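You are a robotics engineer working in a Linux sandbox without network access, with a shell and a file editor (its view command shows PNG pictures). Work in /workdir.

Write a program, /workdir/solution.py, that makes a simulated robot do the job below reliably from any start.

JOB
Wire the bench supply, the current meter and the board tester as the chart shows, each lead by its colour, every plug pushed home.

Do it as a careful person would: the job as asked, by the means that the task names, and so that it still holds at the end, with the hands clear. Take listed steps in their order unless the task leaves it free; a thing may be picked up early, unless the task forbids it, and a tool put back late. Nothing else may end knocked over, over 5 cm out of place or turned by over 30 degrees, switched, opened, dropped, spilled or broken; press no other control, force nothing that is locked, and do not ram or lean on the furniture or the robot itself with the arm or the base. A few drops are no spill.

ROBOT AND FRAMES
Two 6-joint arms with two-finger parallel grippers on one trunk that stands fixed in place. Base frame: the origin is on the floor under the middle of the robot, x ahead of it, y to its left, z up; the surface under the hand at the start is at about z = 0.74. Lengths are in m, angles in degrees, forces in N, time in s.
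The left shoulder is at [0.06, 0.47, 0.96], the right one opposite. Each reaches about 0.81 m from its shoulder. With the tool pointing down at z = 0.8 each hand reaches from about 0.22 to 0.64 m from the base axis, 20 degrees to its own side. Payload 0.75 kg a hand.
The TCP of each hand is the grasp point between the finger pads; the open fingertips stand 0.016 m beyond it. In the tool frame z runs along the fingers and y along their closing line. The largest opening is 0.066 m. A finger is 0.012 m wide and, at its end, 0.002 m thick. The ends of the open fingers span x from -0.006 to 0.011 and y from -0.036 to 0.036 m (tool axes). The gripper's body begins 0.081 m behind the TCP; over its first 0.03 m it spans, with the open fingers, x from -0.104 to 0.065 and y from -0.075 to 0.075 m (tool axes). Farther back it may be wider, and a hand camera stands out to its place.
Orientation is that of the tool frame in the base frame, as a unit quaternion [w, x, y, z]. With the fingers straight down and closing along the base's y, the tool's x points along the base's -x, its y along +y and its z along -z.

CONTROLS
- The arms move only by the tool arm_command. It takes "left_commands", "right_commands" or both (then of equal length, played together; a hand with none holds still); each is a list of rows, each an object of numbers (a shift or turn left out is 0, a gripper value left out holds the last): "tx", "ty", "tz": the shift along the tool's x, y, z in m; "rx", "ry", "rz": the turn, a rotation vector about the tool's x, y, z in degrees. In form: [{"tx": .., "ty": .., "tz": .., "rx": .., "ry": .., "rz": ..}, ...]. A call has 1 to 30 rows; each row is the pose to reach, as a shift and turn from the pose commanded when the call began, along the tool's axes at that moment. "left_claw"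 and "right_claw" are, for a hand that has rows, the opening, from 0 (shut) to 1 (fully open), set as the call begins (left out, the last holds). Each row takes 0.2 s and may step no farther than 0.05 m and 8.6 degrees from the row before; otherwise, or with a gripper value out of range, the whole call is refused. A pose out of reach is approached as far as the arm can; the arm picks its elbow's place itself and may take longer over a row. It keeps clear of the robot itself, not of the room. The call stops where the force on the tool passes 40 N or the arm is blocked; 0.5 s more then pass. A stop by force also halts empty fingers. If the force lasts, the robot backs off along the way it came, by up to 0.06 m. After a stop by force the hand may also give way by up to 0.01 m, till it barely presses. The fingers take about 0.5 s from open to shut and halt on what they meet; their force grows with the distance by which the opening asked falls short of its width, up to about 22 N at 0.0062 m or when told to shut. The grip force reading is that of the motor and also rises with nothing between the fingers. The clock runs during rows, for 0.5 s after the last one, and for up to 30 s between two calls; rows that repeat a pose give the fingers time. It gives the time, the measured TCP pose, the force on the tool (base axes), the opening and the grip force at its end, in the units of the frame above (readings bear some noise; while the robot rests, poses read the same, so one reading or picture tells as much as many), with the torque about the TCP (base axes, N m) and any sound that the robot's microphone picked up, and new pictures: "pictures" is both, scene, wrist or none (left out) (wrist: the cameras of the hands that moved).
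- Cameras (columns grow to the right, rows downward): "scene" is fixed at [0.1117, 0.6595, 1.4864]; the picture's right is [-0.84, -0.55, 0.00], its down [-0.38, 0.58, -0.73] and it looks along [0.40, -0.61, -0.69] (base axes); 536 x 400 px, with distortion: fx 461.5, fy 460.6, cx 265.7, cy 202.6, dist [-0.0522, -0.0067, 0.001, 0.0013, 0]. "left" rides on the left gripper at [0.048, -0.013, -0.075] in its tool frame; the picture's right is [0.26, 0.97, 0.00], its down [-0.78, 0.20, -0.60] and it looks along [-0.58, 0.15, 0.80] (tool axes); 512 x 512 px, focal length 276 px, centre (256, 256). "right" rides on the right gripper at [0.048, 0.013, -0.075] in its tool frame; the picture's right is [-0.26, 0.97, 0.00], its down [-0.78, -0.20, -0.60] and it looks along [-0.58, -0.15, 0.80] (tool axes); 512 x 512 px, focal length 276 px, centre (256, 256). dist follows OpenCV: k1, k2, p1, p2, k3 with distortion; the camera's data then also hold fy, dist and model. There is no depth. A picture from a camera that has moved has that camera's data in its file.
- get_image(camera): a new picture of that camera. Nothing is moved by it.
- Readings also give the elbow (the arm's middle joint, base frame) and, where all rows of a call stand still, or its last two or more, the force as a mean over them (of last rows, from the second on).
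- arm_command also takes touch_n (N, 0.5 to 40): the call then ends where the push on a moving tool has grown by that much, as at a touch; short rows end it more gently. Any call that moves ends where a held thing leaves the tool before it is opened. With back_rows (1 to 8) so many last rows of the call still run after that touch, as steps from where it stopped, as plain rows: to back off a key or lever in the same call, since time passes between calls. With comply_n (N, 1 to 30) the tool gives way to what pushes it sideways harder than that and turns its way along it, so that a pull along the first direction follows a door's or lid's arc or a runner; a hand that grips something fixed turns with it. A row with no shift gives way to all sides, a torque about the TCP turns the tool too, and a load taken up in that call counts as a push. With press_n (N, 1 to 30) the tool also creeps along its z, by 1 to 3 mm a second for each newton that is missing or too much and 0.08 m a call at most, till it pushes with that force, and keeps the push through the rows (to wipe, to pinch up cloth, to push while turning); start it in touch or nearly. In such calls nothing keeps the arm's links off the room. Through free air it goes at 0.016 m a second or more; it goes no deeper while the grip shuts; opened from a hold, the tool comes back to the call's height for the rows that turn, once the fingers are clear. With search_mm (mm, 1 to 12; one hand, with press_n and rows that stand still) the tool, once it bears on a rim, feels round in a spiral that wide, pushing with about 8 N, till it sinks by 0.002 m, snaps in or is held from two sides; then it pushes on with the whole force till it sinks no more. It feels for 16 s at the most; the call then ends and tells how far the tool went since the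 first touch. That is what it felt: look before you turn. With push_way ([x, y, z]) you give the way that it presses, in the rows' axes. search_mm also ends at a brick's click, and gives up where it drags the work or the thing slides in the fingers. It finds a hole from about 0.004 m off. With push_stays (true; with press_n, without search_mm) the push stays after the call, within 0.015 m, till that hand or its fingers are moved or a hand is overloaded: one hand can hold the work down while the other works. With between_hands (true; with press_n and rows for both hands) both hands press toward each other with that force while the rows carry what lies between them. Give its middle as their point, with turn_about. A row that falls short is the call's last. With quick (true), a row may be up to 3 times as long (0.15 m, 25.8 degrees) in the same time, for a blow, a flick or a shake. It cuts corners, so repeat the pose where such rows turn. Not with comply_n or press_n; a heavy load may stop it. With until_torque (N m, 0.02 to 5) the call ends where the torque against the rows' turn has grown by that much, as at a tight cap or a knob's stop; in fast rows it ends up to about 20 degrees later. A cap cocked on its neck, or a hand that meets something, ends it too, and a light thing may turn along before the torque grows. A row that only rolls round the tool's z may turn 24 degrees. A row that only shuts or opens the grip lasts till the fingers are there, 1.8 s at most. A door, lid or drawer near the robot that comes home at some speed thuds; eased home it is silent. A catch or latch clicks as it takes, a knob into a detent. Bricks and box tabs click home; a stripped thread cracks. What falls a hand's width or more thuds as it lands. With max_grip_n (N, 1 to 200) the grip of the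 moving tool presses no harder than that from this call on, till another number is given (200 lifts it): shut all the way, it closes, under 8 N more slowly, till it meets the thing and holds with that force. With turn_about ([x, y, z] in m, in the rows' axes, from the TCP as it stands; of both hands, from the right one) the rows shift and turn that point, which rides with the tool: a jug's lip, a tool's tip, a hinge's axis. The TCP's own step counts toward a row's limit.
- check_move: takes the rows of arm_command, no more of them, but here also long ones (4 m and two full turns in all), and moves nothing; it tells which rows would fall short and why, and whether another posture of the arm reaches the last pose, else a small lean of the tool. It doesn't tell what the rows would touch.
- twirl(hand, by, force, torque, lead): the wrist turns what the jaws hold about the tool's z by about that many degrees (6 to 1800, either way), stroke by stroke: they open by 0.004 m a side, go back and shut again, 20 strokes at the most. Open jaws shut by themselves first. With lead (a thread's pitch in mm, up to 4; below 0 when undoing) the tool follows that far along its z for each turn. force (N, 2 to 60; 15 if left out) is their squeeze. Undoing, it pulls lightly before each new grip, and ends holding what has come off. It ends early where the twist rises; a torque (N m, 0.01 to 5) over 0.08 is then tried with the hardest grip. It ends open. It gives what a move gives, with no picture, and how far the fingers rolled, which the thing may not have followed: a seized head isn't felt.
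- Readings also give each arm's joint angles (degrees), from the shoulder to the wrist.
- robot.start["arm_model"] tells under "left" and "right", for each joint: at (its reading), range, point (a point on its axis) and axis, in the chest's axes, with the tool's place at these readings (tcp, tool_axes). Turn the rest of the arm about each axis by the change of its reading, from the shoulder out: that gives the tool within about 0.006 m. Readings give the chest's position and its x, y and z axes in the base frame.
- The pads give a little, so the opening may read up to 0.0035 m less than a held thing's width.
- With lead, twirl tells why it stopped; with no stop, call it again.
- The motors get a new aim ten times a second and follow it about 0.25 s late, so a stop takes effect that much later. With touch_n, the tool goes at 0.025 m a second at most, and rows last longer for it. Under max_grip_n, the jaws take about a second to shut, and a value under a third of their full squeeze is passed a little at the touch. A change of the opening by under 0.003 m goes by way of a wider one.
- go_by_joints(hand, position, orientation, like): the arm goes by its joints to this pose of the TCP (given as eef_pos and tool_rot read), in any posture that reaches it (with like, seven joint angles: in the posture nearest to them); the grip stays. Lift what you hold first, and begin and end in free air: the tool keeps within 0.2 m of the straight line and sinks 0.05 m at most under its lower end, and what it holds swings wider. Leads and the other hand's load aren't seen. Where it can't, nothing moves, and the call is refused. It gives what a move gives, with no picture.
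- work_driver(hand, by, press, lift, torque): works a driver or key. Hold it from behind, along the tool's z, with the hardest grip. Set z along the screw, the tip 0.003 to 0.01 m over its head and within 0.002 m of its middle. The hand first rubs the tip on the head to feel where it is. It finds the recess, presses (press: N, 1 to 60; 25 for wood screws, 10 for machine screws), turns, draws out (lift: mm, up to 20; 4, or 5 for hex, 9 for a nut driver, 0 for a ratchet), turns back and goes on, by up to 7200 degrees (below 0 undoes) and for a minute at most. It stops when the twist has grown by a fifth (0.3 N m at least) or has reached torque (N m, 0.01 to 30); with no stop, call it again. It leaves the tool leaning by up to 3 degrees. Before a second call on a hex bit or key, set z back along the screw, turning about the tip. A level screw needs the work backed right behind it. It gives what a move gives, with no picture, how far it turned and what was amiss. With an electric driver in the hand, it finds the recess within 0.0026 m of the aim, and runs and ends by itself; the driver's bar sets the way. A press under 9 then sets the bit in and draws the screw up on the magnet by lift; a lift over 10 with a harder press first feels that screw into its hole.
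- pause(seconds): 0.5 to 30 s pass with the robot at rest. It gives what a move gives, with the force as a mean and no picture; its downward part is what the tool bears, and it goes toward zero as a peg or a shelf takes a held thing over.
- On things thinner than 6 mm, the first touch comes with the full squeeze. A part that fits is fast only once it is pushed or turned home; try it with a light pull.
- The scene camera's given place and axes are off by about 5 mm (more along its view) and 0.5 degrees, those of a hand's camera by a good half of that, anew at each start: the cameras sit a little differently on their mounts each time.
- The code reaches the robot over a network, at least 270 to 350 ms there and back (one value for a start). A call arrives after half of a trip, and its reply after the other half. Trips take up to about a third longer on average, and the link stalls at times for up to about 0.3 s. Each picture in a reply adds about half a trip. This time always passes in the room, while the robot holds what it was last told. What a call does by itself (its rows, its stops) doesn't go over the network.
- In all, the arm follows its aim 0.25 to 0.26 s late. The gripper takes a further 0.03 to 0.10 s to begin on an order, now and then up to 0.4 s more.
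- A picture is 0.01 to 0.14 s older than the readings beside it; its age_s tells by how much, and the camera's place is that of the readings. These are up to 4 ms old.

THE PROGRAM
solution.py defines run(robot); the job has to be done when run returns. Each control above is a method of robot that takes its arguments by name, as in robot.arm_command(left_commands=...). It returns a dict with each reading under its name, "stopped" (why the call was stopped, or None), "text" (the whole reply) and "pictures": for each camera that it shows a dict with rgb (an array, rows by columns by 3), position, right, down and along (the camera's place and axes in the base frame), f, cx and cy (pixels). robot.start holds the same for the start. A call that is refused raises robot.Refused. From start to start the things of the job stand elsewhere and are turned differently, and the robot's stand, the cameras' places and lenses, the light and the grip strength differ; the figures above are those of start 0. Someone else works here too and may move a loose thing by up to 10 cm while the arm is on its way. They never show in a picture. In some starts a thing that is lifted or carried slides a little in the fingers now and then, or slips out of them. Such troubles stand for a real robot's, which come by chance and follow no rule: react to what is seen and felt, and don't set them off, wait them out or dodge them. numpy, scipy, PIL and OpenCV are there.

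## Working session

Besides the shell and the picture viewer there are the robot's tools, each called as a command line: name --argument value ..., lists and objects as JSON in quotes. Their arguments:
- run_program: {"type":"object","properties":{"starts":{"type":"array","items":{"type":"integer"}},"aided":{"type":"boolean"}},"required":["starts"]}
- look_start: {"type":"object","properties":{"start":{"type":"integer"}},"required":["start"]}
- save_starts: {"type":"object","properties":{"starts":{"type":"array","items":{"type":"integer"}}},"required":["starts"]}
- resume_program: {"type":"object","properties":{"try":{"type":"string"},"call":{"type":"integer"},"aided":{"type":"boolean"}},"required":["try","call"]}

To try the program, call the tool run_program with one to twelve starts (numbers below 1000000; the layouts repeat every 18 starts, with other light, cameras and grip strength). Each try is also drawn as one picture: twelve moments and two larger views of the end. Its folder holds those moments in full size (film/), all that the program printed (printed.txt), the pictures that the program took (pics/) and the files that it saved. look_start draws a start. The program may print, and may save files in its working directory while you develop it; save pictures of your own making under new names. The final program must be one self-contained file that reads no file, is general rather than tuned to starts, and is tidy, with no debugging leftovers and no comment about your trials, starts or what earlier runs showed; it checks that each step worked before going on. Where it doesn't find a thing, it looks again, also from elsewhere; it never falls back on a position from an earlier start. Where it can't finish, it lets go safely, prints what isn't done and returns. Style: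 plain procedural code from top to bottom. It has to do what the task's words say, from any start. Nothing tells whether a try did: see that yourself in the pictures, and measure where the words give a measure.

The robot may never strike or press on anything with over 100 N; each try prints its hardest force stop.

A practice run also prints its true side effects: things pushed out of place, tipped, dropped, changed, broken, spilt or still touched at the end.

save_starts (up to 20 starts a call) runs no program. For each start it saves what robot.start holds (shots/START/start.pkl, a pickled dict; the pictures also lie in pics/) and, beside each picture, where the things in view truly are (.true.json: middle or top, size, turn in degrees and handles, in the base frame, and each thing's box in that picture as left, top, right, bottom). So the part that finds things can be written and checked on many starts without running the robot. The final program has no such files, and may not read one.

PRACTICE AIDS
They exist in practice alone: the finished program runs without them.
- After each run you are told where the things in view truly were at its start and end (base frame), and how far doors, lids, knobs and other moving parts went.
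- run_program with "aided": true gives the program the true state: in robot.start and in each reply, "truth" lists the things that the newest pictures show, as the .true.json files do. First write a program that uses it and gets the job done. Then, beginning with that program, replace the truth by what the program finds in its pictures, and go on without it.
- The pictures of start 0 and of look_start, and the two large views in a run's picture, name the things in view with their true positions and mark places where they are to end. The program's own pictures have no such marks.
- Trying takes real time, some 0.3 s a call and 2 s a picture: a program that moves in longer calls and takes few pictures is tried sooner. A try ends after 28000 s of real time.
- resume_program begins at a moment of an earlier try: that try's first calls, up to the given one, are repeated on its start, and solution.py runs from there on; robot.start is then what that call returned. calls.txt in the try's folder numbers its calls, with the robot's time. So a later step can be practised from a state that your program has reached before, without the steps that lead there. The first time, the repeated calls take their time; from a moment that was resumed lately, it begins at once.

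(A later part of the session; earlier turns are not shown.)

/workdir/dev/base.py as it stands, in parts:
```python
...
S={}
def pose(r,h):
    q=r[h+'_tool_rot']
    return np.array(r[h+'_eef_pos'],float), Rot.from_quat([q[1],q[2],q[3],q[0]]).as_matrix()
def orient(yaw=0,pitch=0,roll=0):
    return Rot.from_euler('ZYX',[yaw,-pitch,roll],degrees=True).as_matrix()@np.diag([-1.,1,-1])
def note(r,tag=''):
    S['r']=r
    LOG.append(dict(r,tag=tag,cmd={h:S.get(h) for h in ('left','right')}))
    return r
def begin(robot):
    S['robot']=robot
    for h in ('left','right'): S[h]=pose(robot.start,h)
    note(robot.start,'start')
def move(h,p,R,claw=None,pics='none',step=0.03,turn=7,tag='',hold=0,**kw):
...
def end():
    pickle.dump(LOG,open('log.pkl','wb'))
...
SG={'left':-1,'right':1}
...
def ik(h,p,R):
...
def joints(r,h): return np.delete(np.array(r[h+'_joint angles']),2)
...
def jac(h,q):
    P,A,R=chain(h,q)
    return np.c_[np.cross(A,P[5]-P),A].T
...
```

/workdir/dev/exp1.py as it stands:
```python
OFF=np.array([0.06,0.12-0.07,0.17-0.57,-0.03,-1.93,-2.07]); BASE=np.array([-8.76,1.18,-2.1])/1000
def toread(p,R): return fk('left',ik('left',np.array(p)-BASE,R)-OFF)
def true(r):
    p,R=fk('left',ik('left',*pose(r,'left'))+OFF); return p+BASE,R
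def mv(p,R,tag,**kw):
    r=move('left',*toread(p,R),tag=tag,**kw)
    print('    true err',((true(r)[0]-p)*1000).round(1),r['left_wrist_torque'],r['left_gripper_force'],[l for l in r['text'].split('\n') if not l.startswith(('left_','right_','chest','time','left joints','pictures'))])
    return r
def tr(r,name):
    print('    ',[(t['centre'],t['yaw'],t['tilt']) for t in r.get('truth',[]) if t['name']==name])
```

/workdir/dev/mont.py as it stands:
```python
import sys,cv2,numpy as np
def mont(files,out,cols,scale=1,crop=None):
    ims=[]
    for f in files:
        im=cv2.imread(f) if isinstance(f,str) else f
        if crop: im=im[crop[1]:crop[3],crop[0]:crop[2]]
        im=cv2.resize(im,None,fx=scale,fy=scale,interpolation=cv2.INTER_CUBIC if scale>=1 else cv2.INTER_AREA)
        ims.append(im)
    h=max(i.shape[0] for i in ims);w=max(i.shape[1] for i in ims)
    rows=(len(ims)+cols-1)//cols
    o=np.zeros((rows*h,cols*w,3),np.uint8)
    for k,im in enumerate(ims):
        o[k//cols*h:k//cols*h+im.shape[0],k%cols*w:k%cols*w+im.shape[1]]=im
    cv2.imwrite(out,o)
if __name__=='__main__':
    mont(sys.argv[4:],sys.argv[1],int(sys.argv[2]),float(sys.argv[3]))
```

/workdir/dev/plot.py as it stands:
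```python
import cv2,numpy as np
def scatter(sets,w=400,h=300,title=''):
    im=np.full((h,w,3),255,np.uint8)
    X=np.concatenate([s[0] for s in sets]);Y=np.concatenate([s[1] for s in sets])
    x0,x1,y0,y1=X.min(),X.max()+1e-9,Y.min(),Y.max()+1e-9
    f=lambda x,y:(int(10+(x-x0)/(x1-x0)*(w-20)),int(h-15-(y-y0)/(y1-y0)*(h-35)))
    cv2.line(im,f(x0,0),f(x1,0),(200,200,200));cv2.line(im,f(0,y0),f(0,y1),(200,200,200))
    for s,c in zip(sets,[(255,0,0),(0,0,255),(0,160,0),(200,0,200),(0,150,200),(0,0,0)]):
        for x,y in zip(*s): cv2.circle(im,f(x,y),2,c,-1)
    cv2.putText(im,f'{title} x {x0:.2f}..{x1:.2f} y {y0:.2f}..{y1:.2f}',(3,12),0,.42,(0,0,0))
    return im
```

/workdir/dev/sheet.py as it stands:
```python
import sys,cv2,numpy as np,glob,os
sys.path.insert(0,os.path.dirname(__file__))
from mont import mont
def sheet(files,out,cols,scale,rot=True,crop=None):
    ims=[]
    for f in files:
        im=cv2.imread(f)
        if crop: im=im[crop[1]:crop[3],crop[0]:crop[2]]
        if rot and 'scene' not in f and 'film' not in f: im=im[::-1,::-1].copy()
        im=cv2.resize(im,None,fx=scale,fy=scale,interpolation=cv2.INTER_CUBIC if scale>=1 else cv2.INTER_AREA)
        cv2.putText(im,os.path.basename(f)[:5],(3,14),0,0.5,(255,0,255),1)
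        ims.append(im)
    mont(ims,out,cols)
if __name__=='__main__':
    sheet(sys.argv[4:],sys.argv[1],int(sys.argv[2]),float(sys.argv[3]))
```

run_program --starts '[0]'

```text
start 0: the program ran to its end; ended at 149 s after 131 calls; force stops 0; side effects: none; picture: runs/007_start0/film.png
truly, at the start (base frame, m): yellow patch lead middle [0.312, 0.059, 0.742]; yellow patch plug middle [0.327, 0.293, 0.746], turned -4.0 degrees; yellow patch plug middle [0.297, -0.174, 0.746], turned -4.0 degrees; blue patch lead middle [0.269, 0.053, 0.743]; blue patch plug middle [0.289, 0.221, 0.746], turned -7.0 degrees; blue patch plug middle [0.25, -0.115, 0.746], turned -7.0 degrees; white patch lead middle [0.344, -0.078, 0.742]; white patch plug middle [0.344, 0.091, 0.744], turned 0.0 degrees; white patch plug middle [0.344, -0.246, 0.744], turned 0.0 degrees; red patch lead middle [0.398, 0.149, 0.743]; red patch plug middle [0.435, 0.317, 0.746], turned -12.0 degrees; red patch plug middle [0.361, -0.019, 0.746], turned -12.0 degrees; black patch lead middle [0.438, -0.079, 0.743]; black patch plug middle [0.456, 0.092, 0.746], turned -6.0 degrees; black patch plug middle [0.42, -0.25, 0.746], turned -6.0 degrees; black spacer middle [0.253, -0.353, 0.757], turned -90.0 degrees
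truly, at the end (base frame, m): yellow patch lead middle [0.312, 0.059, 0.742]; yellow patch plug middle [0.327, 0.293, 0.746], turned -4.0 degrees; yellow patch plug middle [0.297, -0.174, 0.746], turned -4.0 degrees; blue patch lead middle [0.269, 0.053, 0.743]; blue patch plug middle [0.289, 0.221, 0.746], turned -7.0 degrees; white patch lead middle [0.344, -0.078, 0.742]; white patch plug middle [0.344, 0.091, 0.744], turned 0.0 degrees; white patch plug middle [0.344, -0.246, 0.744], turned 0.0 degrees; red patch lead middle [0.398, 0.149, 0.743]; red patch plug middle [0.435, 0.317, 0.746], turned -12.0 degrees; red patch plug middle [0.361, -0.019, 0.746], turned -12.0 degrees; black patch lead middle [0.438, -0.079, 0.743]; black patch plug middle [0.456, 0.092, 0.746], turned -6.0 degrees; black patch plug middle [0.42, -0.25, 0.746], turned -6.0 degrees; reel spindle middle [0.275, -0.395, 0.776], turned -90.0 degrees; black spacer middle [0.299, -0.353, 0.757], turned -90.0 degrees
one
j4 left t 117.8 cmd [0.4  0.1  0.83] err [ 1.1 -1.7 -0.1] [-0.39 -0.27  0.13] F [0.7, -0.9, 1.0] gap 0.0001 None
j5 left t 118.9 cmd [0.4  0.1  0.83] err [ 1.  -1.5 -0.1] [-0.1  -0.16 -0.21] F [1.6, -0.8, -0.7] gap 0.0001 None
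j5 left t 119.9 cmd [0.4  0.1  0.83] err [ 0.6 -0.5 -0.2] [ 0.18 -0.13 -0.08] F [-0.3, 2.1, -1.3] gap 0.0001 None
j5 left t 121.0 cmd [0.4  0.1  0.83] err [ 0.6 -0.6 -0.2] [ 0.33 -0.13 -0.34] F [-0.9, 1.8, 0.9] gap 0.0001 None
j5 left t 122.0 cmd [0.4  0.1  0.83] err [ 0.8 -0.5 -0.1] [ 0.08 -0.13  0.01] F [1.5, -1.6, 0.7] gap 0.0001 None
j5 left t 123.0 cmd [0.4  0.1  0.83] err [ 0.8 -0.5 -0.1] [ 0.23 -0.13 -0.25] F [-0.2, -1.2, 0.2] gap 0.0001 None
j5 left t 124.1 cmd [0.4  0.1  0.83] err [ 0.8 -0.4 -0.1] [ 0.1  -0.27  0.13] F [-0.9, 0.5, -0.5] gap 0.0001 None
j5 left t 125.3 cmd [0.4  0.1  0.83] err [ 0.6 -0.5 -0.2] [ 0.25 -0.13 -0.14] F [-0.8, 1.7, 0.8] gap 0.0001 None
j5 left t 126.4 cmd [0.4  0.1  0.83] err [ 0.6 -0.5 -0.2] [ 0.25 -0.13 -0.14] F [0.0, 1.6, 0.0] gap 0.0001 None
j5 left t 127.4 cmd [0.4  0.1  0.83] err [ 0.7 -0.5 -0.2] [ 0.1  -0.13  0.12] F [0.2, 1.5, -0.7] gap 0.0001 None
j5 left t 128.5 cmd [0.4  0.1  0.83] err [ 0.4 -0.5 -0.3] [ 0.03 -0.02  0.05] F [0.6, -2.8, 0.6] gap 0.0001 None
j5 left t 129.6 cmd [0.4  0.1  0.83] err [ 0.3 -0.5 -0.4] [-0.12 -0.02  0.31] F [-0.1, -1.8, -1.2] gap 0.0001 None
j5 left t 130.6 cmd [0.4  0.1  0.83] err [ 0.2 -0.6 -0.6] [0.07 0.09 0.19] F [1.0, -2.5, -0.3] gap 0.0001 None
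j5 left t 131.6 cmd [0.4  0.1  0.83] err [ 0.8 -0.4 -0.2] [-0.02 -0.13  0.23] F [1.4, -1.0, 0.0] gap 0.0001 None
j5 left t 132.7 cmd [0.4  0.1  0.83] err [ 0.8 -0.4 -0.2] [-0.14 -0.13  0.37] F [0.6, -0.2, 0.3] gap 0.0001 None
j5 left t 133.8 cmd [0.4  0.1  0.83] err [ 0.4 -0.4 -0.5] [-0.   -0.02  0.  ] F [0.9, -1.7, -0.2] gap 0.0001 None
j5 left t 134.9 cmd [0.4  0.1  0.83] err [ 0.3 -0.4 -0.6] [-0.04 -0.02  0.29] F [-0.3, -2.0, -0.5] gap 0.0001 None
j5 left t 135.9 cmd [0.4  0.1  0.83] err [-0.1 -0.3 -1.1] [-0.07  0.2   0.11] F [1.3, -1.7, 0.2] gap 0.0001 None
j5 left t 137.0 cmd [0.4  0.1  0.83] err [ 0.7 -0.3 -0.5] [-0.16 -0.13  0.14] F [0.3, -1.8, 1.1] gap 0.0001 None
j5 left t 138.0 cmd [0.4  0.1  0.83] err [ 0.7 -0.3 -0.6] [-0.2  -0.13  0.43] F [1.4, 0.0, 0.2] gap 0.0001 None
j5 left t 139.1 cmd [0.4  0.1  0.83] err [ 0.7 -0.3 -0.6] [-0.2  -0.13  0.43] F [-0.2, -0.9, 0.3] gap 0.0001 None
j5 left t 140.2 cmd [0.4  0.1  0.83] err [ 0.9 -0.2 -0.5] [ 0.11 -0.13  0.03] F [1.3, -0.6, 0.7] gap 0.0001 None
```

```bash
cd /workdir; cat > dev/t4.py <<'E'
import sys,glob; sys.path.insert(0,'dev')
from base import *
from plot import *
from mont import mont
np.set_printoptions(suppress=True,precision=2,linewidth=200)
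L=pickle.load(open(sorted(glob.glob('runs/*'))[-1]+'/log.pkl','rb'))
h='left';q0=ik(h,*L[2]['cmd'][h]);print(q0)
ims=[];ims2=[]
for j in range(6):
    A=[r for r in L if r['tag']=='j%d'%j]
    c=np.array([ik(h,*r['cmd'][h])-q0 for r in A]);m=np.array([joints(r,h)-q0 for r in A])
    ims.append(scatter([(c[:,j],m[:,k]) for k in range(6)],270,260,'j%d'%j))
    print(j,m[:,j])
    tau=np.array([jac(h,q0).T@np.r_[r[h+'_ft_force'],r[h+'_wrist_torque']] for r in A])
    ims2.append(scatter([(c[:,j]-m[:,j],tau[:,k]) for k in range(6)],270,260,'tau j%d'%j))
for r in L[-4:]: print(joints(r,h)-q0,r['left_ft_force'])
mont(ims+ims2,'v/a.png',6)
E
python3 dev/t4.py
```

```text
[ 57.03  30.61  97.32 -39.12  41.67  84.45]
0 [ 0.17  0.37  0.87  0.97  1.37  1.77  1.97  1.97  1.97  1.67  1.37  0.97  0.77  0.37  0.07 -0.23 -0.63 -0.83 -1.23 -1.23 -0.23]
1 [0.09 0.29 0.49 0.99 1.19 1.59 1.79 1.79 1.79 1.79 1.79 1.79 1.79 1.69 1.49 1.19 0.99 0.59 0.19 0.19 0.19]
2 [-0.42 -0.32  0.08  0.38  0.78  1.08  1.58  1.58  1.48  1.28  1.18  0.78  0.38  0.38 -0.22 -0.42 -0.72 -0.82 -1.12 -1.22 -0.92]
3 [ 0.32  0.32  1.22  1.22  1.22  1.82  1.82  1.82  2.32  2.12  1.72  1.42  1.12  0.82  0.82  0.02 -0.28 -0.28 -0.68 -0.68  0.02]
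4 [ 0.03  0.63  0.73  1.13  1.23  1.83  1.83  1.83  1.83  1.93  1.63  1.33  1.03  0.73  0.33 -0.17 -0.17 -0.47 -0.77 -0.77 -0.17]
5 [ 0.25  0.35  0.35  1.15  1.15  1.95  1.85  1.85  1.85  1.35  1.35  0.75  0.75  0.75 -0.15 -0.25 -0.75 -0.75 -0.75 -0.75  0.05]
[-0.03  0.29 -0.32 -0.18  0.03  0.05] [1.3, -0.6, 0.7]
[-0.03  0.29 -0.22 -0.18  0.03  0.05] [1.2, -1.5, 0.6]
[-0.03  0.29 -0.22 -0.18  0.03  0.05] [1.0, -0.1, -0.2]
[-0.03  0.29 -0.22 -0.18  0.03  0.05] [0.8, -1.1, 0.6]
```

View /workdir/v/a.png

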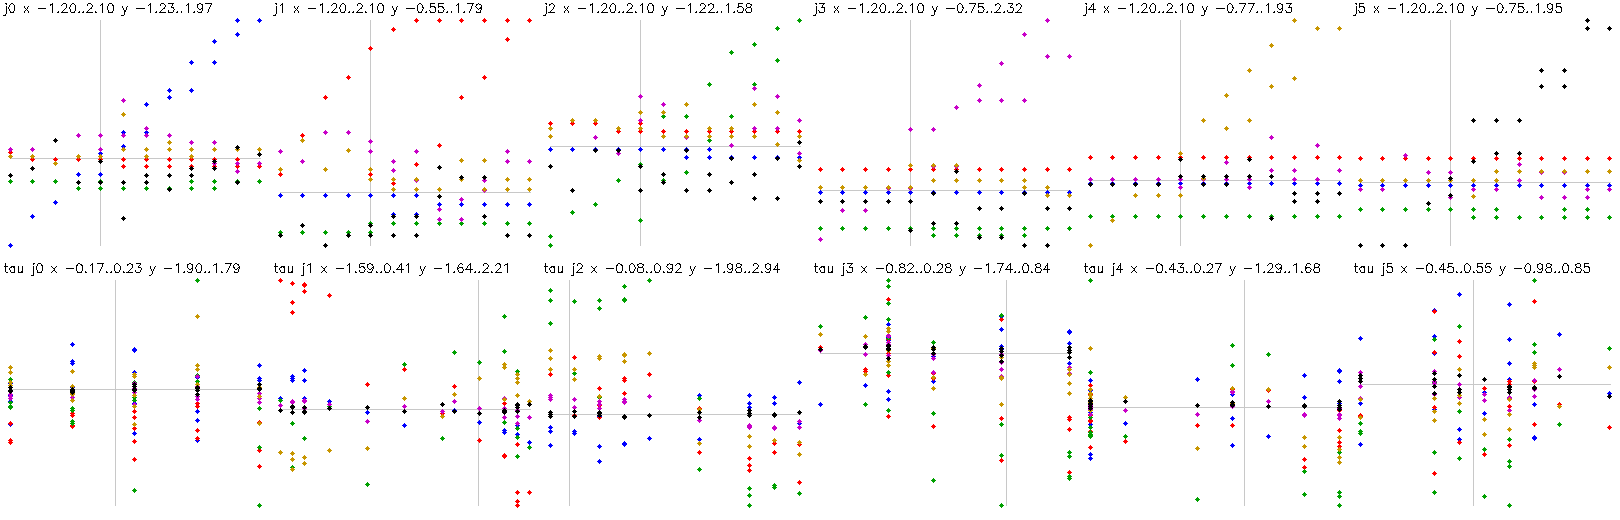

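```bash
cd /workdir; cat >> dev/exp1.py <<'E'
def show(r):
    print(r['time_s'],true(r)[0].round(4),r['left_ft_force'],r['left_finger_gap'],r['stopped'],[l for l in r['text'].split('\n') if not l.startswith(('left_','right_','chest','time','left joints','pictures'))],[(t['centre'],t['yaw'],t['tilt']) for t in r.get('truth',[]) if t['name']=='red patch plug'][:1])
E
cat dev/base.py dev/exp1.py > solution.py; cat >> solution.py <<'E'
def run(robot):
    begin(robot)
    np.set_printoptions(suppress=True)
    R=orient(0,30); sock=np.array([.490,.2553,.7811])
    tip=lambda t:t-[0.029,0,0]-R@[0,0,0.0125]
    S['left']=toread(tip(sock+[-.006,0,0]),R)
    r=mv(tip(sock+[0,-0.0008,-0.0015]),R,'in')
    r=robot.arm_command(left_commands=[{}]*10,press_n=15,search_mm=4,push_way=[-0.866,0,0.5],pictures='wrist');show(r)
    r=robot.arm_command(left_commands=[{}]*10,press_n=20,push_way=[-0.866,0,0.5],pictures='wrist');show(r)
    r=robot.arm_command(left_commands=[{}]*3,left_claw=0.35,pictures='wrist');show(r)
    r=robot.arm_command(left_commands=[{'tz':-0.03},{'tz':-0.06}],pictures='both');show(r)
    end()
E
```

```text
(no output)
```

resume_program --try "runs/005_start0" --call 13 --aided true

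```text
start 0: the program ran to its end; ended at 39 s after 5 calls; force stops 0; side effects: none; picture: runs/008_start0/film.png
truly, at the start (base frame, m): yellow patch lead middle [0.312, 0.059, 0.742]; yellow patch plug middle [0.327, 0.293, 0.746], turned -4.0 degrees; yellow patch plug middle [0.297, -0.174, 0.746], turned -4.0 degrees; blue patch lead middle [0.269, 0.053, 0.743]; blue patch plug middle [0.289, 0.221, 0.746], turned -7.0 degrees; blue patch plug middle [0.25, -0.115, 0.746], turned -7.0 degrees; white patch lead middle [0.344, -0.078, 0.742]; white patch plug middle [0.344, 0.091, 0.744], turned 0.0 degrees; white patch plug middle [0.344, -0.246, 0.744], turned 0.0 degrees; red patch lead middle [0.398, 0.149, 0.743]; red patch plug middle [0.435, 0.317, 0.746], turned -12.0 degrees; red patch plug middle [0.361, -0.019, 0.746], turned -12.0 degrees; black patch lead middle [0.438, -0.079, 0.743]; black patch plug middle [0.456, 0.092, 0.746], turned -6.0 degrees; black patch plug middle [0.42, -0.25, 0.746], turned -6.0 degrees; black spacer middle [0.253, -0.353, 0.757], turned -90.0 degrees
truly, at the end (base frame, m): yellow patch lead middle [0.312, 0.059, 0.742]; yellow patch plug middle [0.327, 0.293, 0.746], turned -4.0 degrees; yellow patch plug middle [0.297, -0.174, 0.746], turned -4.0 degrees; blue patch lead middle [0.269, 0.053, 0.743]; blue patch plug middle [0.289, 0.221, 0.746], turned -7.0 degrees; white patch lead middle [0.344, -0.078, 0.742]; white patch plug middle [0.344, 0.091, 0.744], turned 0.0 degrees; white patch plug middle [0.344, -0.246, 0.744], turned 0.0 degrees; red patch lead middle [0.375, 0.149, 0.753]; red patch plug middle [0.471, 0.254, 0.783], turned -88.0 degrees; black patch lead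 middle [0.438, -0.079, 0.743]; black patch plug middle [0.456, 0.092, 0.746], turned -6.0 degrees; black patch plug middle [0.42, -0.25, 0.746], turned -6.0 degrees; reel spindle middle [0.275, -0.395, 0.776], turned -90.0 degrees; scrap tray middle [0.385, 0.45, 0.749], turned -90.0 degrees; black spacer middle [0.299, -0.353, 0.757], turned -90.0 degrees
in left t 26.2 cmd [0.4607 0.262  0.7908] err [-2.  -0.1  2.5] [ 0.28 -0.38 -0.29] F [-5.9, 4.1, 3.0] gap 0.0109 None
    true err [-2.2 -0.1  2.4] [0.15, 0.0, 0.01] 22.3 []
32.1 [0.4637 0.2546 0.7874] [-1.4, 0.5, 3.9] 0.0109 stopped in row 10 (left hand): it sank and bears again, or is held from two sides; the commanded pose is now the measured one ['the left tool went since the first touch: [0.0102, 0.0004, -0.0035]', 'stopped in row 10 (left hand): it sank and bears again, or is held from two sides; the commanded pose is now the measured one'] [([0.472, 0.255, 0.778], -90.0, 105)]
35.1 [0.4752 0.2541 0.7808] [-23.3, 10.7, 7.1] 0.0108 None [] [([0.473, 0.255, 0.777], -89.0, 109)]
36.9 [0.4805 0.2537 0.7835] [-16.2, 7.1, 4.8] 0.0236 None [] [([0.471, 0.254, 0.783], -88.0, 92)]
38.3 [0.4641 0.2512 0.8355] [7.5, -4.7, -4.8] 0.0228 None [] [([0.471, 0.254, 0.783], -88.0, 92)]
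```

```bash
cd /workdir; cat dev/base.py dev/exp1.py > solution.py; cat >> solution.py <<'E'
def run(robot):
    begin(robot)
    np.set_printoptions(suppress=True)
    R=orient(0,30); sock=np.array([.490,.2553,.7811])
    tip=lambda t:t-[0.029,0,0]-R@[0,0,0.0125]
    S['left']=toread(tip(sock+[-.006,0,0]),R)
    c=tip(sock+[-.002,-0.0008,-0.0015]);goal=tip(sock+[0,0,0.0003])
    for k in range(20):
        p,Rr=toread(c,R);p0,R0=S['left']
        d=R0.T@(p-p0); w=Rot.from_matrix(R0.T@Rr).as_rotvec(degrees=True)
        r=robot.arm_command(left_commands=[dict(zip(('tx','ty','tz','rx','ry','rz'),map(float,np.r_[d,w])))],pictures='wrist' if k%4==3 else 'none');S['left']=(p,Rr);note(r)
        m,Rm=true(r);m=m+(Rm-R)@[0,0,.0125]
        print(k,((c-goal)*1000).round(1),((m-goal)*1000).round(1),r['left_ft_force'],[(t['centre'],t['tilt']) for t in r.get('truth',[]) if t['name']=='red patch plug'][:1])
        if r['stopped']: break
        c=c+[0.002,0,0.0004]+(goal-m)*[0,.8,.8]
    r=robot.arm_command(left_commands=[{}]*3,left_claw=0.35,pictures='wrist');show(r)
    r=robot.arm_command(left_commands=[{'tz':-0.03},{'tz':-0.06}],pictures='both');show(r)
    end()
E
```

```text
(no output)
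```

resume_program --try "runs/005_start0" --call 13 --aided true

```text
start 0: the program ran to its end; ended at 51 s after 22 calls; force stops 0; side effects: none; picture: runs/009_start0/film.png
truly, at the start (base frame, m): yellow patch lead middle [0.312, 0.059, 0.742]; yellow patch plug middle [0.327, 0.293, 0.746], turned -4.0 degrees; yellow patch plug middle [0.297, -0.174, 0.746], turned -4.0 degrees; blue patch lead middle [0.269, 0.053, 0.743]; blue patch plug middle [0.289, 0.221, 0.746], turned -7.0 degrees; blue patch plug middle [0.25, -0.115, 0.746], turned -7.0 degrees; white patch lead middle [0.344, -0.078, 0.742]; white patch plug middle [0.344, 0.091, 0.744], turned 0.0 degrees; white patch plug middle [0.344, -0.246, 0.744], turned 0.0 degrees; red patch lead middle [0.398, 0.149, 0.743]; red patch plug middle [0.435, 0.317, 0.746], turned -12.0 degrees; red patch plug middle [0.361, -0.019, 0.746], turned -12.0 degrees; black patch lead middle [0.438, -0.079, 0.743]; black patch plug middle [0.456, 0.092, 0.746], turned -6.0 degrees; black patch plug middle [0.42, -0.25, 0.746], turned -6.0 degrees; black spacer middle [0.253, -0.353, 0.757], turned -90.0 degrees
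truly, at the end (base frame, m): yellow patch lead middle [0.312, 0.059, 0.742]; yellow patch plug middle [0.327, 0.293, 0.746], turned -4.0 degrees; yellow patch plug middle [0.297, -0.174, 0.746], turned -4.0 degrees; blue patch lead middle [0.269, 0.053, 0.743]; blue patch plug middle [0.289, 0.221, 0.746], turned -7.0 degrees; white patch lead middle [0.344, -0.078, 0.742]; white patch plug middle [0.344, 0.091, 0.744], turned 0.0 degrees; white patch plug middle [0.344, -0.246, 0.744], turned 0.0 degrees; red patch lead middle [0.378, 0.15, 0.755]; red patch plug middle [0.473, 0.255, 0.784], turned -90.0 degrees; black patch lead middle [0.438, -0.079, 0.743]; black patch plug middle [0.456, 0.092, 0.746], turned -6.0 degrees; black patch plug middle [0.42, -0.25, 0.746], turned -6.0 degrees; scrap tray middle [0.385, 0.45, 0.749], turned -90.0 degrees; reel spindle middle [0.275, -0.395, 0.776], turned -90.0 degrees; black spacer middle [0.299, -0.353, 0.757], turned -90.0 degrees
0 [-2.  -0.8 -1.8] [-4.5 -1.   0.8] [-5.9, 4.1, 3.0] [([0.461, 0.255, 0.782], 92)]
1 [ 0.   0.  -2.1] [-2.2  0.2  0.2] [-6.6, 4.3, 3.3] [([0.463, 0.256, 0.781], 92)]
2 [ 2.  -0.2 -1.8] [-1.7 -0.8  0.1] [-10.0, 5.1, 6.3] [([0.464, 0.255, 0.781], 92)]
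3 [ 4.   0.5 -1.5] [-1.6 -1.  -0.4] [-11.5, 6.6, 5.3] [([0.464, 0.255, 0.781], 92)]
4 [ 6.   1.3 -0.8] [-1.6 -1.1 -0.3] [-13.9, 7.1, 4.6] [([0.464, 0.254, 0.781], 93)]
5 [ 8.   2.1 -0.1] [-1.3 -1.  -1.1] [-15.4, 5.8, 6.4] [([0.464, 0.255, 0.78], 94)]
6 [10.   2.9  1.2] [-1.  -0.9 -1.1] [-17.8, 7.0, 5.1] [([0.464, 0.255, 0.78], 94)]
7 [12.   3.6  2.5] [ 3.  -0.3  0.4] [-10.9, 5.4, -0.2] [([0.468, 0.255, 0.782], 95)]
8 [14.   3.9  2.6] [ 5.1 -0.3  0.2] [-12.0, 5.1, 2.5] [([0.47, 0.255, 0.782], 95)]
9 [16.   4.1  2.8] [ 5.9 -0.1  0.4] [-12.0, 4.3, 1.0] [([0.471, 0.255, 0.782], 95)]
10 [18.   4.2  2.9] [ 7.1 -0.4  0.3] [-15.1, 5.7, 2.9] [([0.472, 0.255, 0.782], 95)]
11 [20.   4.5  3. ] [ 7.5 -0.7  0.2] [-21.4, 6.9, 6.3] [([0.472, 0.255, 0.782], 95)]
12 [22.   5.1  3.3] [ 7.8 -1.   0.1] [-22.4, 8.1, 6.0] [([0.473, 0.255, 0.782], 95)]
13 [24.   5.9  3.6] [ 8.2 -1.  -0.1] [-23.5, 9.2, 6.6] [([0.473, 0.255, 0.782], 95)]
14 [26.   6.7  4.1] [ 8.4 -1.1 -0.4] [-24.8, 8.5, 7.4] [([0.473, 0.255, 0.782], 96)]
15 [28.   7.5  4.8] [ 8.7 -0.9 -0.7] [-25.2, 9.9, 6.9] [([0.473, 0.255, 0.781], 96)]
16 [30.   8.2  5.7] [ 9.1 -1.  -1.1] [-29.3, 9.2, 7.9] [([0.474, 0.255, 0.781], 97)]
17 [32.  9.  7.] [ 9.3 -1.2 -1.7] [-29.8, 11.1, 7.9] [([0.474, 0.255, 0.781], 97)]
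18 [34.  10.   8.7] [ 9.4 -1.2 -1.7] [-30.9, 9.7, 6.1] [([0.474, 0.255, 0.781], 97)]
19 [36.  11.  10.4] [ 9.6 -1.2 -1.6] [-32.3, 9.0, 5.9] [([0.474, 0.255, 0.781], 97)]
48.9 [0.4799 0.2597 0.7979] [-13.0, 3.3, 1.6] 0.0232 None [] [([0.474, 0.255, 0.784], -90.0, 90)]
50.4 [0.4636 0.2639 0.8507] [7.5, -4.4, -5.1] 0.0231 None [] [([0.473, 0.255, 0.784], -90.0, 90)]
```

```bash
cd /workdir; python3 - <<'E'
import sys,glob; sys.path.insert(0,'dev')
from sheet import sheet
from mont import mont
import cv2
f=sorted(glob.glob('runs/009*/pics/*left.png'))[-7:]+sorted(glob.glob('runs/008*/pics/*left.png'))[-1:]
sheet(f,'v/a.png',4,2.5,crop=(190,150,330,310))
print(glob.glob('runs/009*/film/*')[-3:],cv2.imread('runs/009_start0/film.png').shape)
E
```

```text
['runs/009_start0/film/00_23s.png', 'runs/009_start0/film/02_25s.png', 'runs/009_start0/film/07_42s.png'] (1000, 1280, 3)
```

View /workdir/v/a.png

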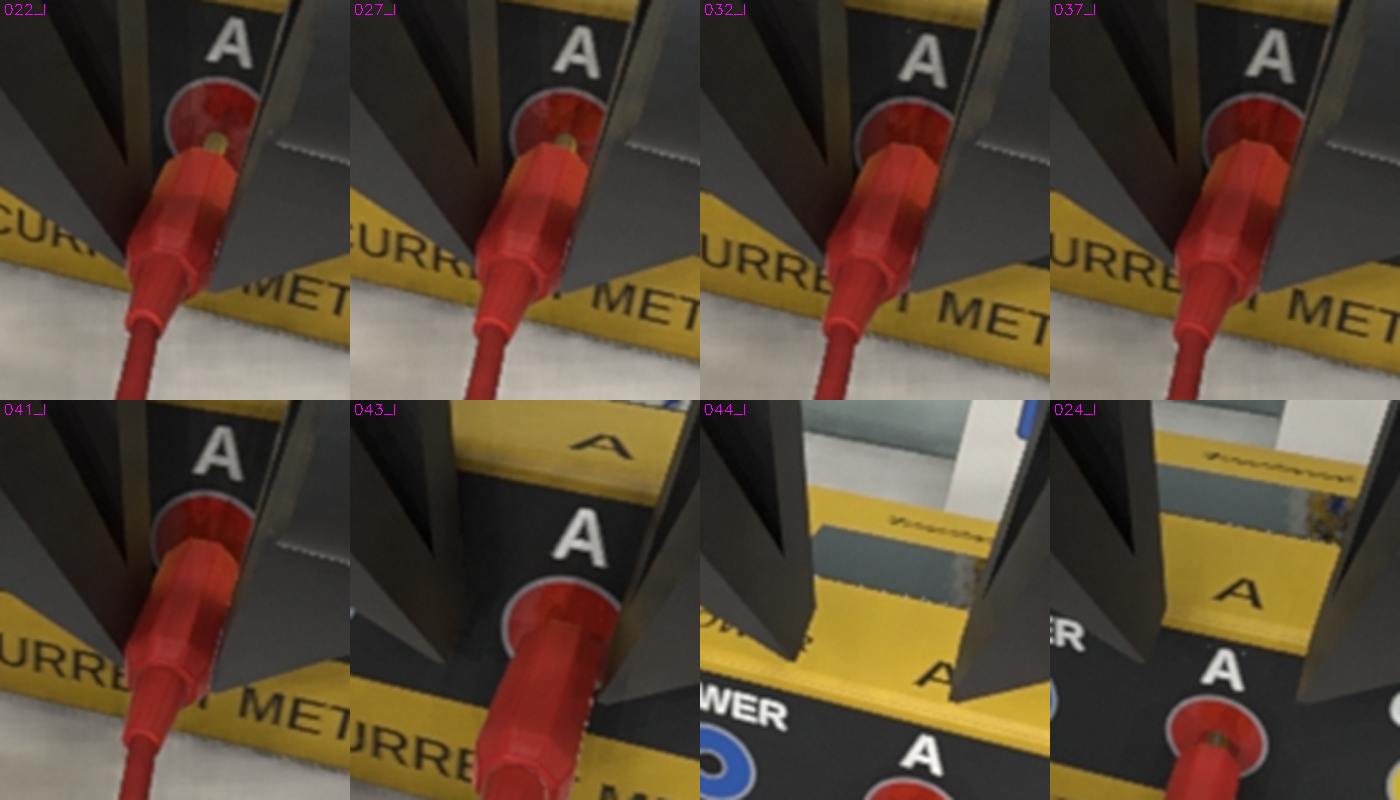

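View /workdir/runs/009_start0/film.png

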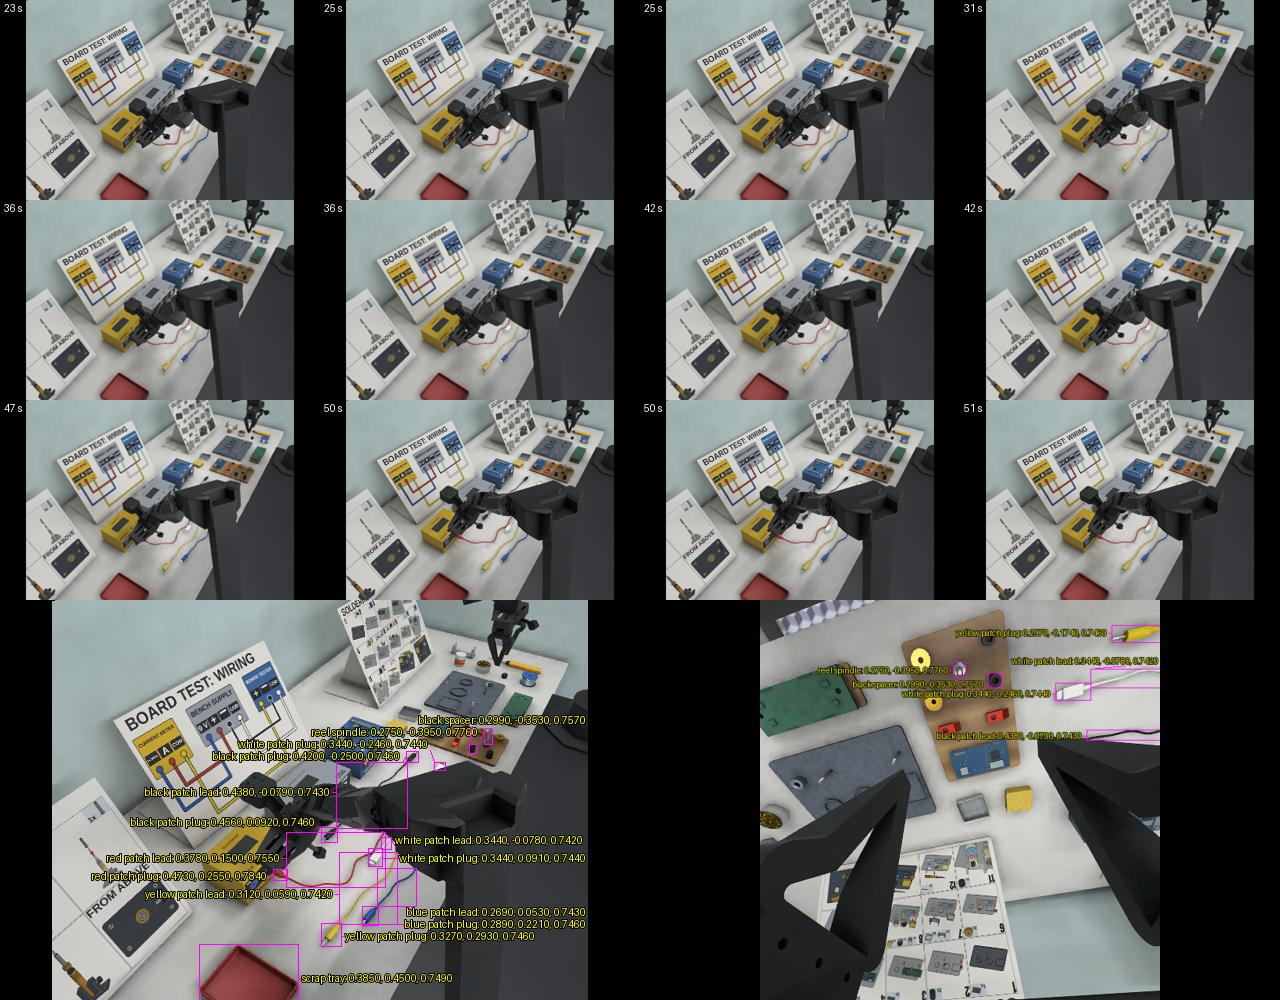

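```bash
cd /workdir; cat dev/base.py dev/exp1.py > solution.py; cat >> solution.py <<'E'
def run(robot):
    begin(robot)
    np.set_printoptions(suppress=True)
    R=orient(0,30); sock=np.array([.490,.2553,.7811])
    tip=lambda t:t-[0.029,0,0]-R@[0,0,0.0125]
    S['left']=toread(tip(sock+[-.006,0,0]),R)
    c=tip(sock+[-.006,0,0.012]);goal=tip(sock+[0,0,0.0032])
    mv(c,R,'up');c=tip(sock+[-.005,-.0008,0.0015])
    for k in range(22):
        p,Rr=toread(c,R);p0,R0=S['left']
        d=R0.T@(p-p0); w=Rot.from_matrix(R0.T@Rr).as_rotvec(degrees=True)
        r=robot.arm_command(left_commands=[dict(zip(('tx','ty','tz','rx','ry','rz'),map(float,np.r_[d,w])))],pictures='none');S['left']=(p,Rr);note(r)
        m,Rm=true(r);m=m+(Rm-R)@[0,0,.0125]
        print(k,((c-goal)*1000).round(1),((m-goal)*1000).round(1),r['left_ft_force'],[(t['centre'],t['tilt']) for t in r.get('truth',[]) if t['name']=='red patch plug'][:1],r.get('sound',''))
        if r['stopped']: break
        if k<17: c=c+[0.002,0,0.0004*(k>4)]+(goal-m)*[0,.8,.8]
        else: c=c+(m-c)*0.6
    r=robot.arm_command(left_commands=[{}]*3,left_claw=0.35,pictures='wrist');show(r)
    mv(c+[0,0,.03],R,'up')
    mv(np.array([.5,.255,.845]),orient(0,0),'look',pics='wrist',claw=1)
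    mv(np.array([.465,.255,.825]),orient(-50,0),'look',pics='wrist')
    mv(np.array([.465,.255,.825]),orient(60,0),'look',pics='wrist')
    end()
E
```

```text
(no output)
```

resume_program --try "runs/005_start0" --call 13 --aided true

```text
start 0: the program ran to its end; ended at 62 s after 28 calls; force stops 0; side effects: none; picture: runs/010_start0/film.png
truly, at the start (base frame, m): yellow patch lead middle [0.312, 0.059, 0.742]; yellow patch plug middle [0.327, 0.293, 0.746], turned -4.0 degrees; yellow patch plug middle [0.297, -0.174, 0.746], turned -4.0 degrees; blue patch lead middle [0.269, 0.053, 0.743]; blue patch plug middle [0.289, 0.221, 0.746], turned -7.0 degrees; blue patch plug middle [0.25, -0.115, 0.746], turned -7.0 degrees; white patch lead middle [0.344, -0.078, 0.742]; white patch plug middle [0.344, 0.091, 0.744], turned 0.0 degrees; white patch plug middle [0.344, -0.246, 0.744], turned 0.0 degrees; red patch lead middle [0.398, 0.149, 0.743]; red patch plug middle [0.435, 0.317, 0.746], turned -12.0 degrees; red patch plug middle [0.361, -0.019, 0.746], turned -12.0 degrees; black patch lead middle [0.438, -0.079, 0.743]; black patch plug middle [0.456, 0.092, 0.746], turned -6.0 degrees; black patch plug middle [0.42, -0.25, 0.746], turned -6.0 degrees; black spacer middle [0.253, -0.353, 0.757], turned -90.0 degrees
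truly, at the end (base frame, m): yellow patch lead middle [0.312, 0.059, 0.742]; yellow patch plug middle [0.327, 0.293, 0.746], turned -4.0 degrees; yellow patch plug middle [0.297, -0.174, 0.746], turned -4.0 degrees; blue patch lead middle [0.269, 0.053, 0.743]; blue patch plug middle [0.289, 0.221, 0.746], turned -7.0 degrees; blue patch plug middle [0.25, -0.115, 0.746], turned -7.0 degrees; white patch lead middle [0.344, -0.078, 0.742]; white patch plug middle [0.344, 0.091, 0.744], turned 0.0 degrees; white patch plug middle [0.344, -0.246, 0.744], turned 0.0 degrees; red patch lead middle [0.381, 0.15, 0.754]; red patch plug middle [0.479, 0.255, 0.784], turned -90.0 degrees; black patch lead middle [0.438, -0.079, 0.743]; black patch plug middle [0.456, 0.092, 0.746], turned -6.0 degrees; black patch plug middle [0.42, -0.25, 0.746], turned -6.0 degrees; reel spindle middle [0.275, -0.395, 0.776], turned -90.0 degrees; scrap tray middle [0.385, 0.45, 0.749], turned -90.0 degrees
.  -0.  -2.1] [-3.1 -0.3  0.4] [-7.1, 3.9, 2.7] [([0.462, 0.255, 0.784], 92)] 
3 [ 1.   0.2 -2.4] [-1.4  0.2 -0.3] [-7.4, 3.8, 3.3] [([0.464, 0.256, 0.783], 92)] 
4 [ 3.  -0.  -2.2] [-0.3 -0.8 -0.5] [-6.9, 4.7, 2.5] [([0.465, 0.255, 0.783], 92)] 
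5 [ 5.   0.6 -1.8] [ 0.7 -0.7 -0.4] [-7.8, 4.1, 3.1] [([0.466, 0.255, 0.783], 92)] 
6 [ 7.   1.2 -1. ] [ 2.  -0.6 -0.7] [-8.5, 4.3, 3.7] [([0.467, 0.255, 0.783], 92)] 
7 [ 9.   1.6 -0. ] [ 3.  -0.6 -0.4] [-9.6, 5.7, 3.9] [([0.468, 0.255, 0.783], 92)] 
8 [11.   2.1  0.7] [ 4.1 -0.4 -0.4] [-9.6, 5.3, 1.4] [([0.47, 0.255, 0.783], 91)] 
9 [13.   2.5  1.3] [ 5.5 -0.4 -0.2] [-9.8, 5.0, 0.4] [([0.471, 0.255, 0.783], 91)] 
10 [15.   2.8  1.9] [ 6.8 -0.7 -0.1] [-12.3, 4.3, 1.0] [([0.472, 0.255, 0.783], 91)] 
11 [17.   3.4  2.3] [ 7.6 -0.8 -0.2] [-13.2, 5.0, 0.7] [([0.473, 0.255, 0.784], 91)] 
12 [19.   4.   2.9] [ 8.4 -0.6 -0.1] [-14.7, 5.8, 2.6] [([0.474, 0.255, 0.784], 91)] 
13 [21.   4.6  3.4] [ 9.  -0.6 -0.1] [-15.8, 5.8, 2.5] [([0.474, 0.255, 0.784], 91)] 
14 [23.   5.   3.9] [10.7 -0.5 -0.1] [-15.4, 5.7, 2.4] [([0.476, 0.255, 0.784], 91)] 
15 [25.   5.4  4.3] [12.  -0.5 -0.1] [-15.5, 6.6, 1.8] [([0.477, 0.255, 0.784], 91)] 
16 [27.   5.8  4.8] [13.7 -0.5  0.3] [-16.2, 5.9, 2.1] [([0.479, 0.255, 0.784], 91)] 
17 [29.   6.2  5. ] [13.8 -0.6  0.2] [-20.8, 8.1, 5.3] [([0.479, 0.255, 0.784], 91)] 
18 [19.9  2.1  2.1] [13.8 -0.8  0.1] [-9.4, 1.6, 3.3] [([0.479, 0.255, 0.784], 91)] 
19 [16.3  0.3  0.9] [13.7 -0.7 -0. ] [-3.8, -1.5, 1.3] [([0.479, 0.255, 0.784], 91)] 
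20 [14.7 -0.3  0.3] [13.6 -0.6 -0. ] [-0.3, -0.6, 2.2] [([0.479, 0.255, 0.784], 91)] 
21 [14.1 -0.5  0.1] [13.6 -0.6 -0.1] [-0.5, -0.6, 0.6] [([0.479, 0.255, 0.783], 91)] 
51.2 [0.4685 0.2545 0.7951] [0.0, -0.1, -0.9] 0.023 None [] [([0.479, 0.255, 0.784], -90.0, 91)]
up left t 52.4 cmd [0.4732 0.2617 0.8245] err [-3.4 -0.1 -8.2] [ 0.55  0.69 -0.54] F [1.9, -1.4, -6.3] gap 0.023 None
    true err [-3.5 -0.2 -8.4] [-0.13, -0.11, -0.13] 0.0 []
look left t 54.3 cmd [0.5009 0.2581 0.8458] err [-1.2 -0.3  1. ] [-0.08 -0.33 -0.08] F [-10.2, 3.9, 0.5] gap 0.0657 None
    true err [-1.2 -0.3  1.1] [0.03, -0.15, 0.0] 0.1 []
look left t 57.1 cmd [0.4659 0.2584 0.8259] err [6.9 7.6 1.9] [ 0.4  -0.29  1.54] F [7.8, -1.3, 4.7] gap 0.066 None
    true err [7.  7.7 1.9] [0.35, -0.04, 0.14] 0.5 []
look left t 61.4 cmd [0.4659 0.2584 0.8259] err [ -5.5 -10.8  -0.1] [-0.17  0.27 -2.39] F [5.1, -5.4, 0.8] gap 0.065 None
    true err [ -5.6 -11.   -0.1] [0.17, 0.14, -0.07] 0.1 []
```

```bash
cd /workdir; d=$(ls -d runs/*|tail -1); cut -c1-260 $d/printed.txt | head -10; python3 - <<'E'
import sys,glob; sys.path.insert(0,'dev')
from sheet import sheet
d=sorted(glob.glob('runs/*'))[-1]
sheet(sorted(glob.glob(d+'/pics/*left.png'))[-4:],'v/a.png',4,2,crop=(160,90,360,300))
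E
```

```text
up left t 26.2 cmd [0.4545 0.2628 0.8041] err [-5.1  1.3 -9.2] [ 0.76  0.96 -0.38] F [0.2, 0.4, -6.3] gap 0.0109 None
    true err [-5.1  1.3 -9.4] [-0.16, -0.05, -0.16] 22.3 []
0 [-5.  -0.8 -1.7] [-7.5 -0.5  0.6] [-5.2, 3.6, 3.8] [([0.458, 0.255, 0.784], 92)] 
1 [-3.  -0.4 -2.2] [-5.4 -0.5 -0.1] [-5.9, 4.7, 4.1] [([0.46, 0.255, 0.784], 92)] 
2 [-1.  -0.  -2.1] [-3.1 -0.3  0.4] [-7.1, 3.9, 2.7] [([0.462, 0.255, 0.784], 92)] 
3 [ 1.   0.2 -2.4] [-1.4  0.2 -0.3] [-7.4, 3.8, 3.3] [([0.464, 0.256, 0.783], 92)] 
4 [ 3.  -0.  -2.2] [-0.3 -0.8 -0.5] [-6.9, 4.7, 2.5] [([0.465, 0.255, 0.783], 92)] 
5 [ 5.   0.6 -1.8] [ 0.7 -0.7 -0.4] [-7.8, 4.1, 3.1] [([0.466, 0.255, 0.783], 92)] 
6 [ 7.   1.2 -1. ] [ 2.  -0.6 -0.7] [-8.5, 4.3, 3.7] [([0.467, 0.255, 0.783], 92)] 
7 [ 9.   1.6 -0. ] [ 3.  -0.6 -0.4] [-9.6, 5.7, 3.9] [([0.468, 0.255, 0.783], 92)] 
```

View /workdir/v/a.png

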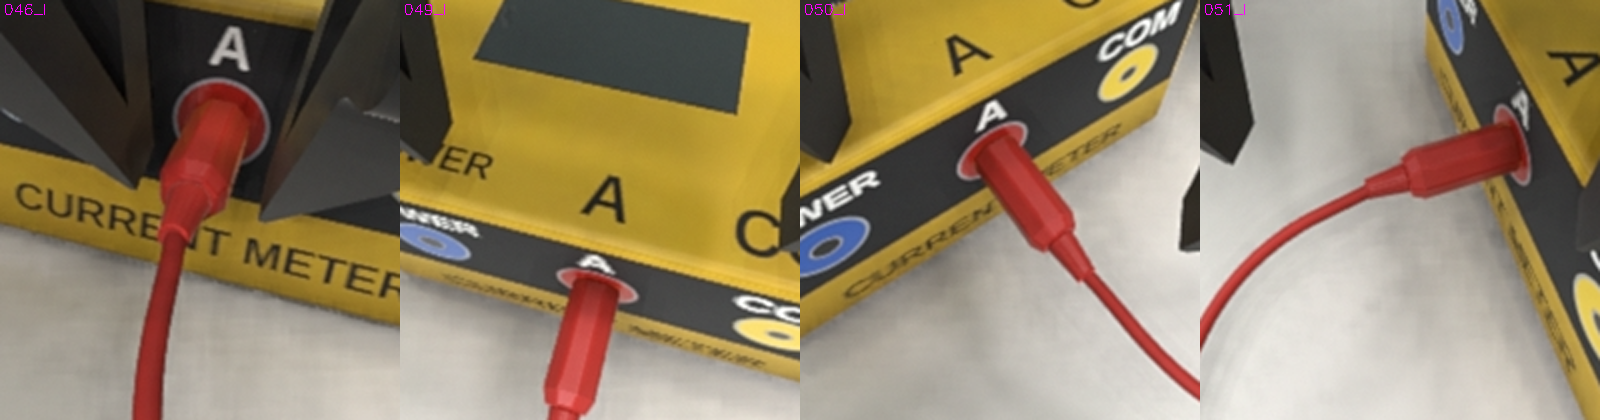

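```bash
cd /workdir
cat dev/base.py > solution.py; cat >> solution.py <<'E'
def run(robot):
    import io,contextlib
    with contextlib.redirect_stdout(io.StringIO()):
        begin(robot)
        move('right',[0.3,-0.4,1.0],orient(),tag='park')
        for h in SG:
            s=-SG[h]
            for x,y,z,yaw,pitch in ((.36,.25,.90,0,15),(.36,.1,.90,-10,15),(.38,.25,.86,-20,30),(.38,.05,.86,15,30),(.40,.15,.86,0,20),(.30,.15,.93,0,0)):
                move(h,[x,y*s,z],orient(yaw*s,pitch),pics='wrist',tag='view',hold=1)
            for c in (0.45,0.18,1):
                move(h,[.30,.15*s,.93],orient(),pics='wrist',tag='gap',hold=3,claw=c)
            move(h,[0.3,0.4*s,1.0],orient(),tag='park')
    end()
E
```

```text
(no output)
```

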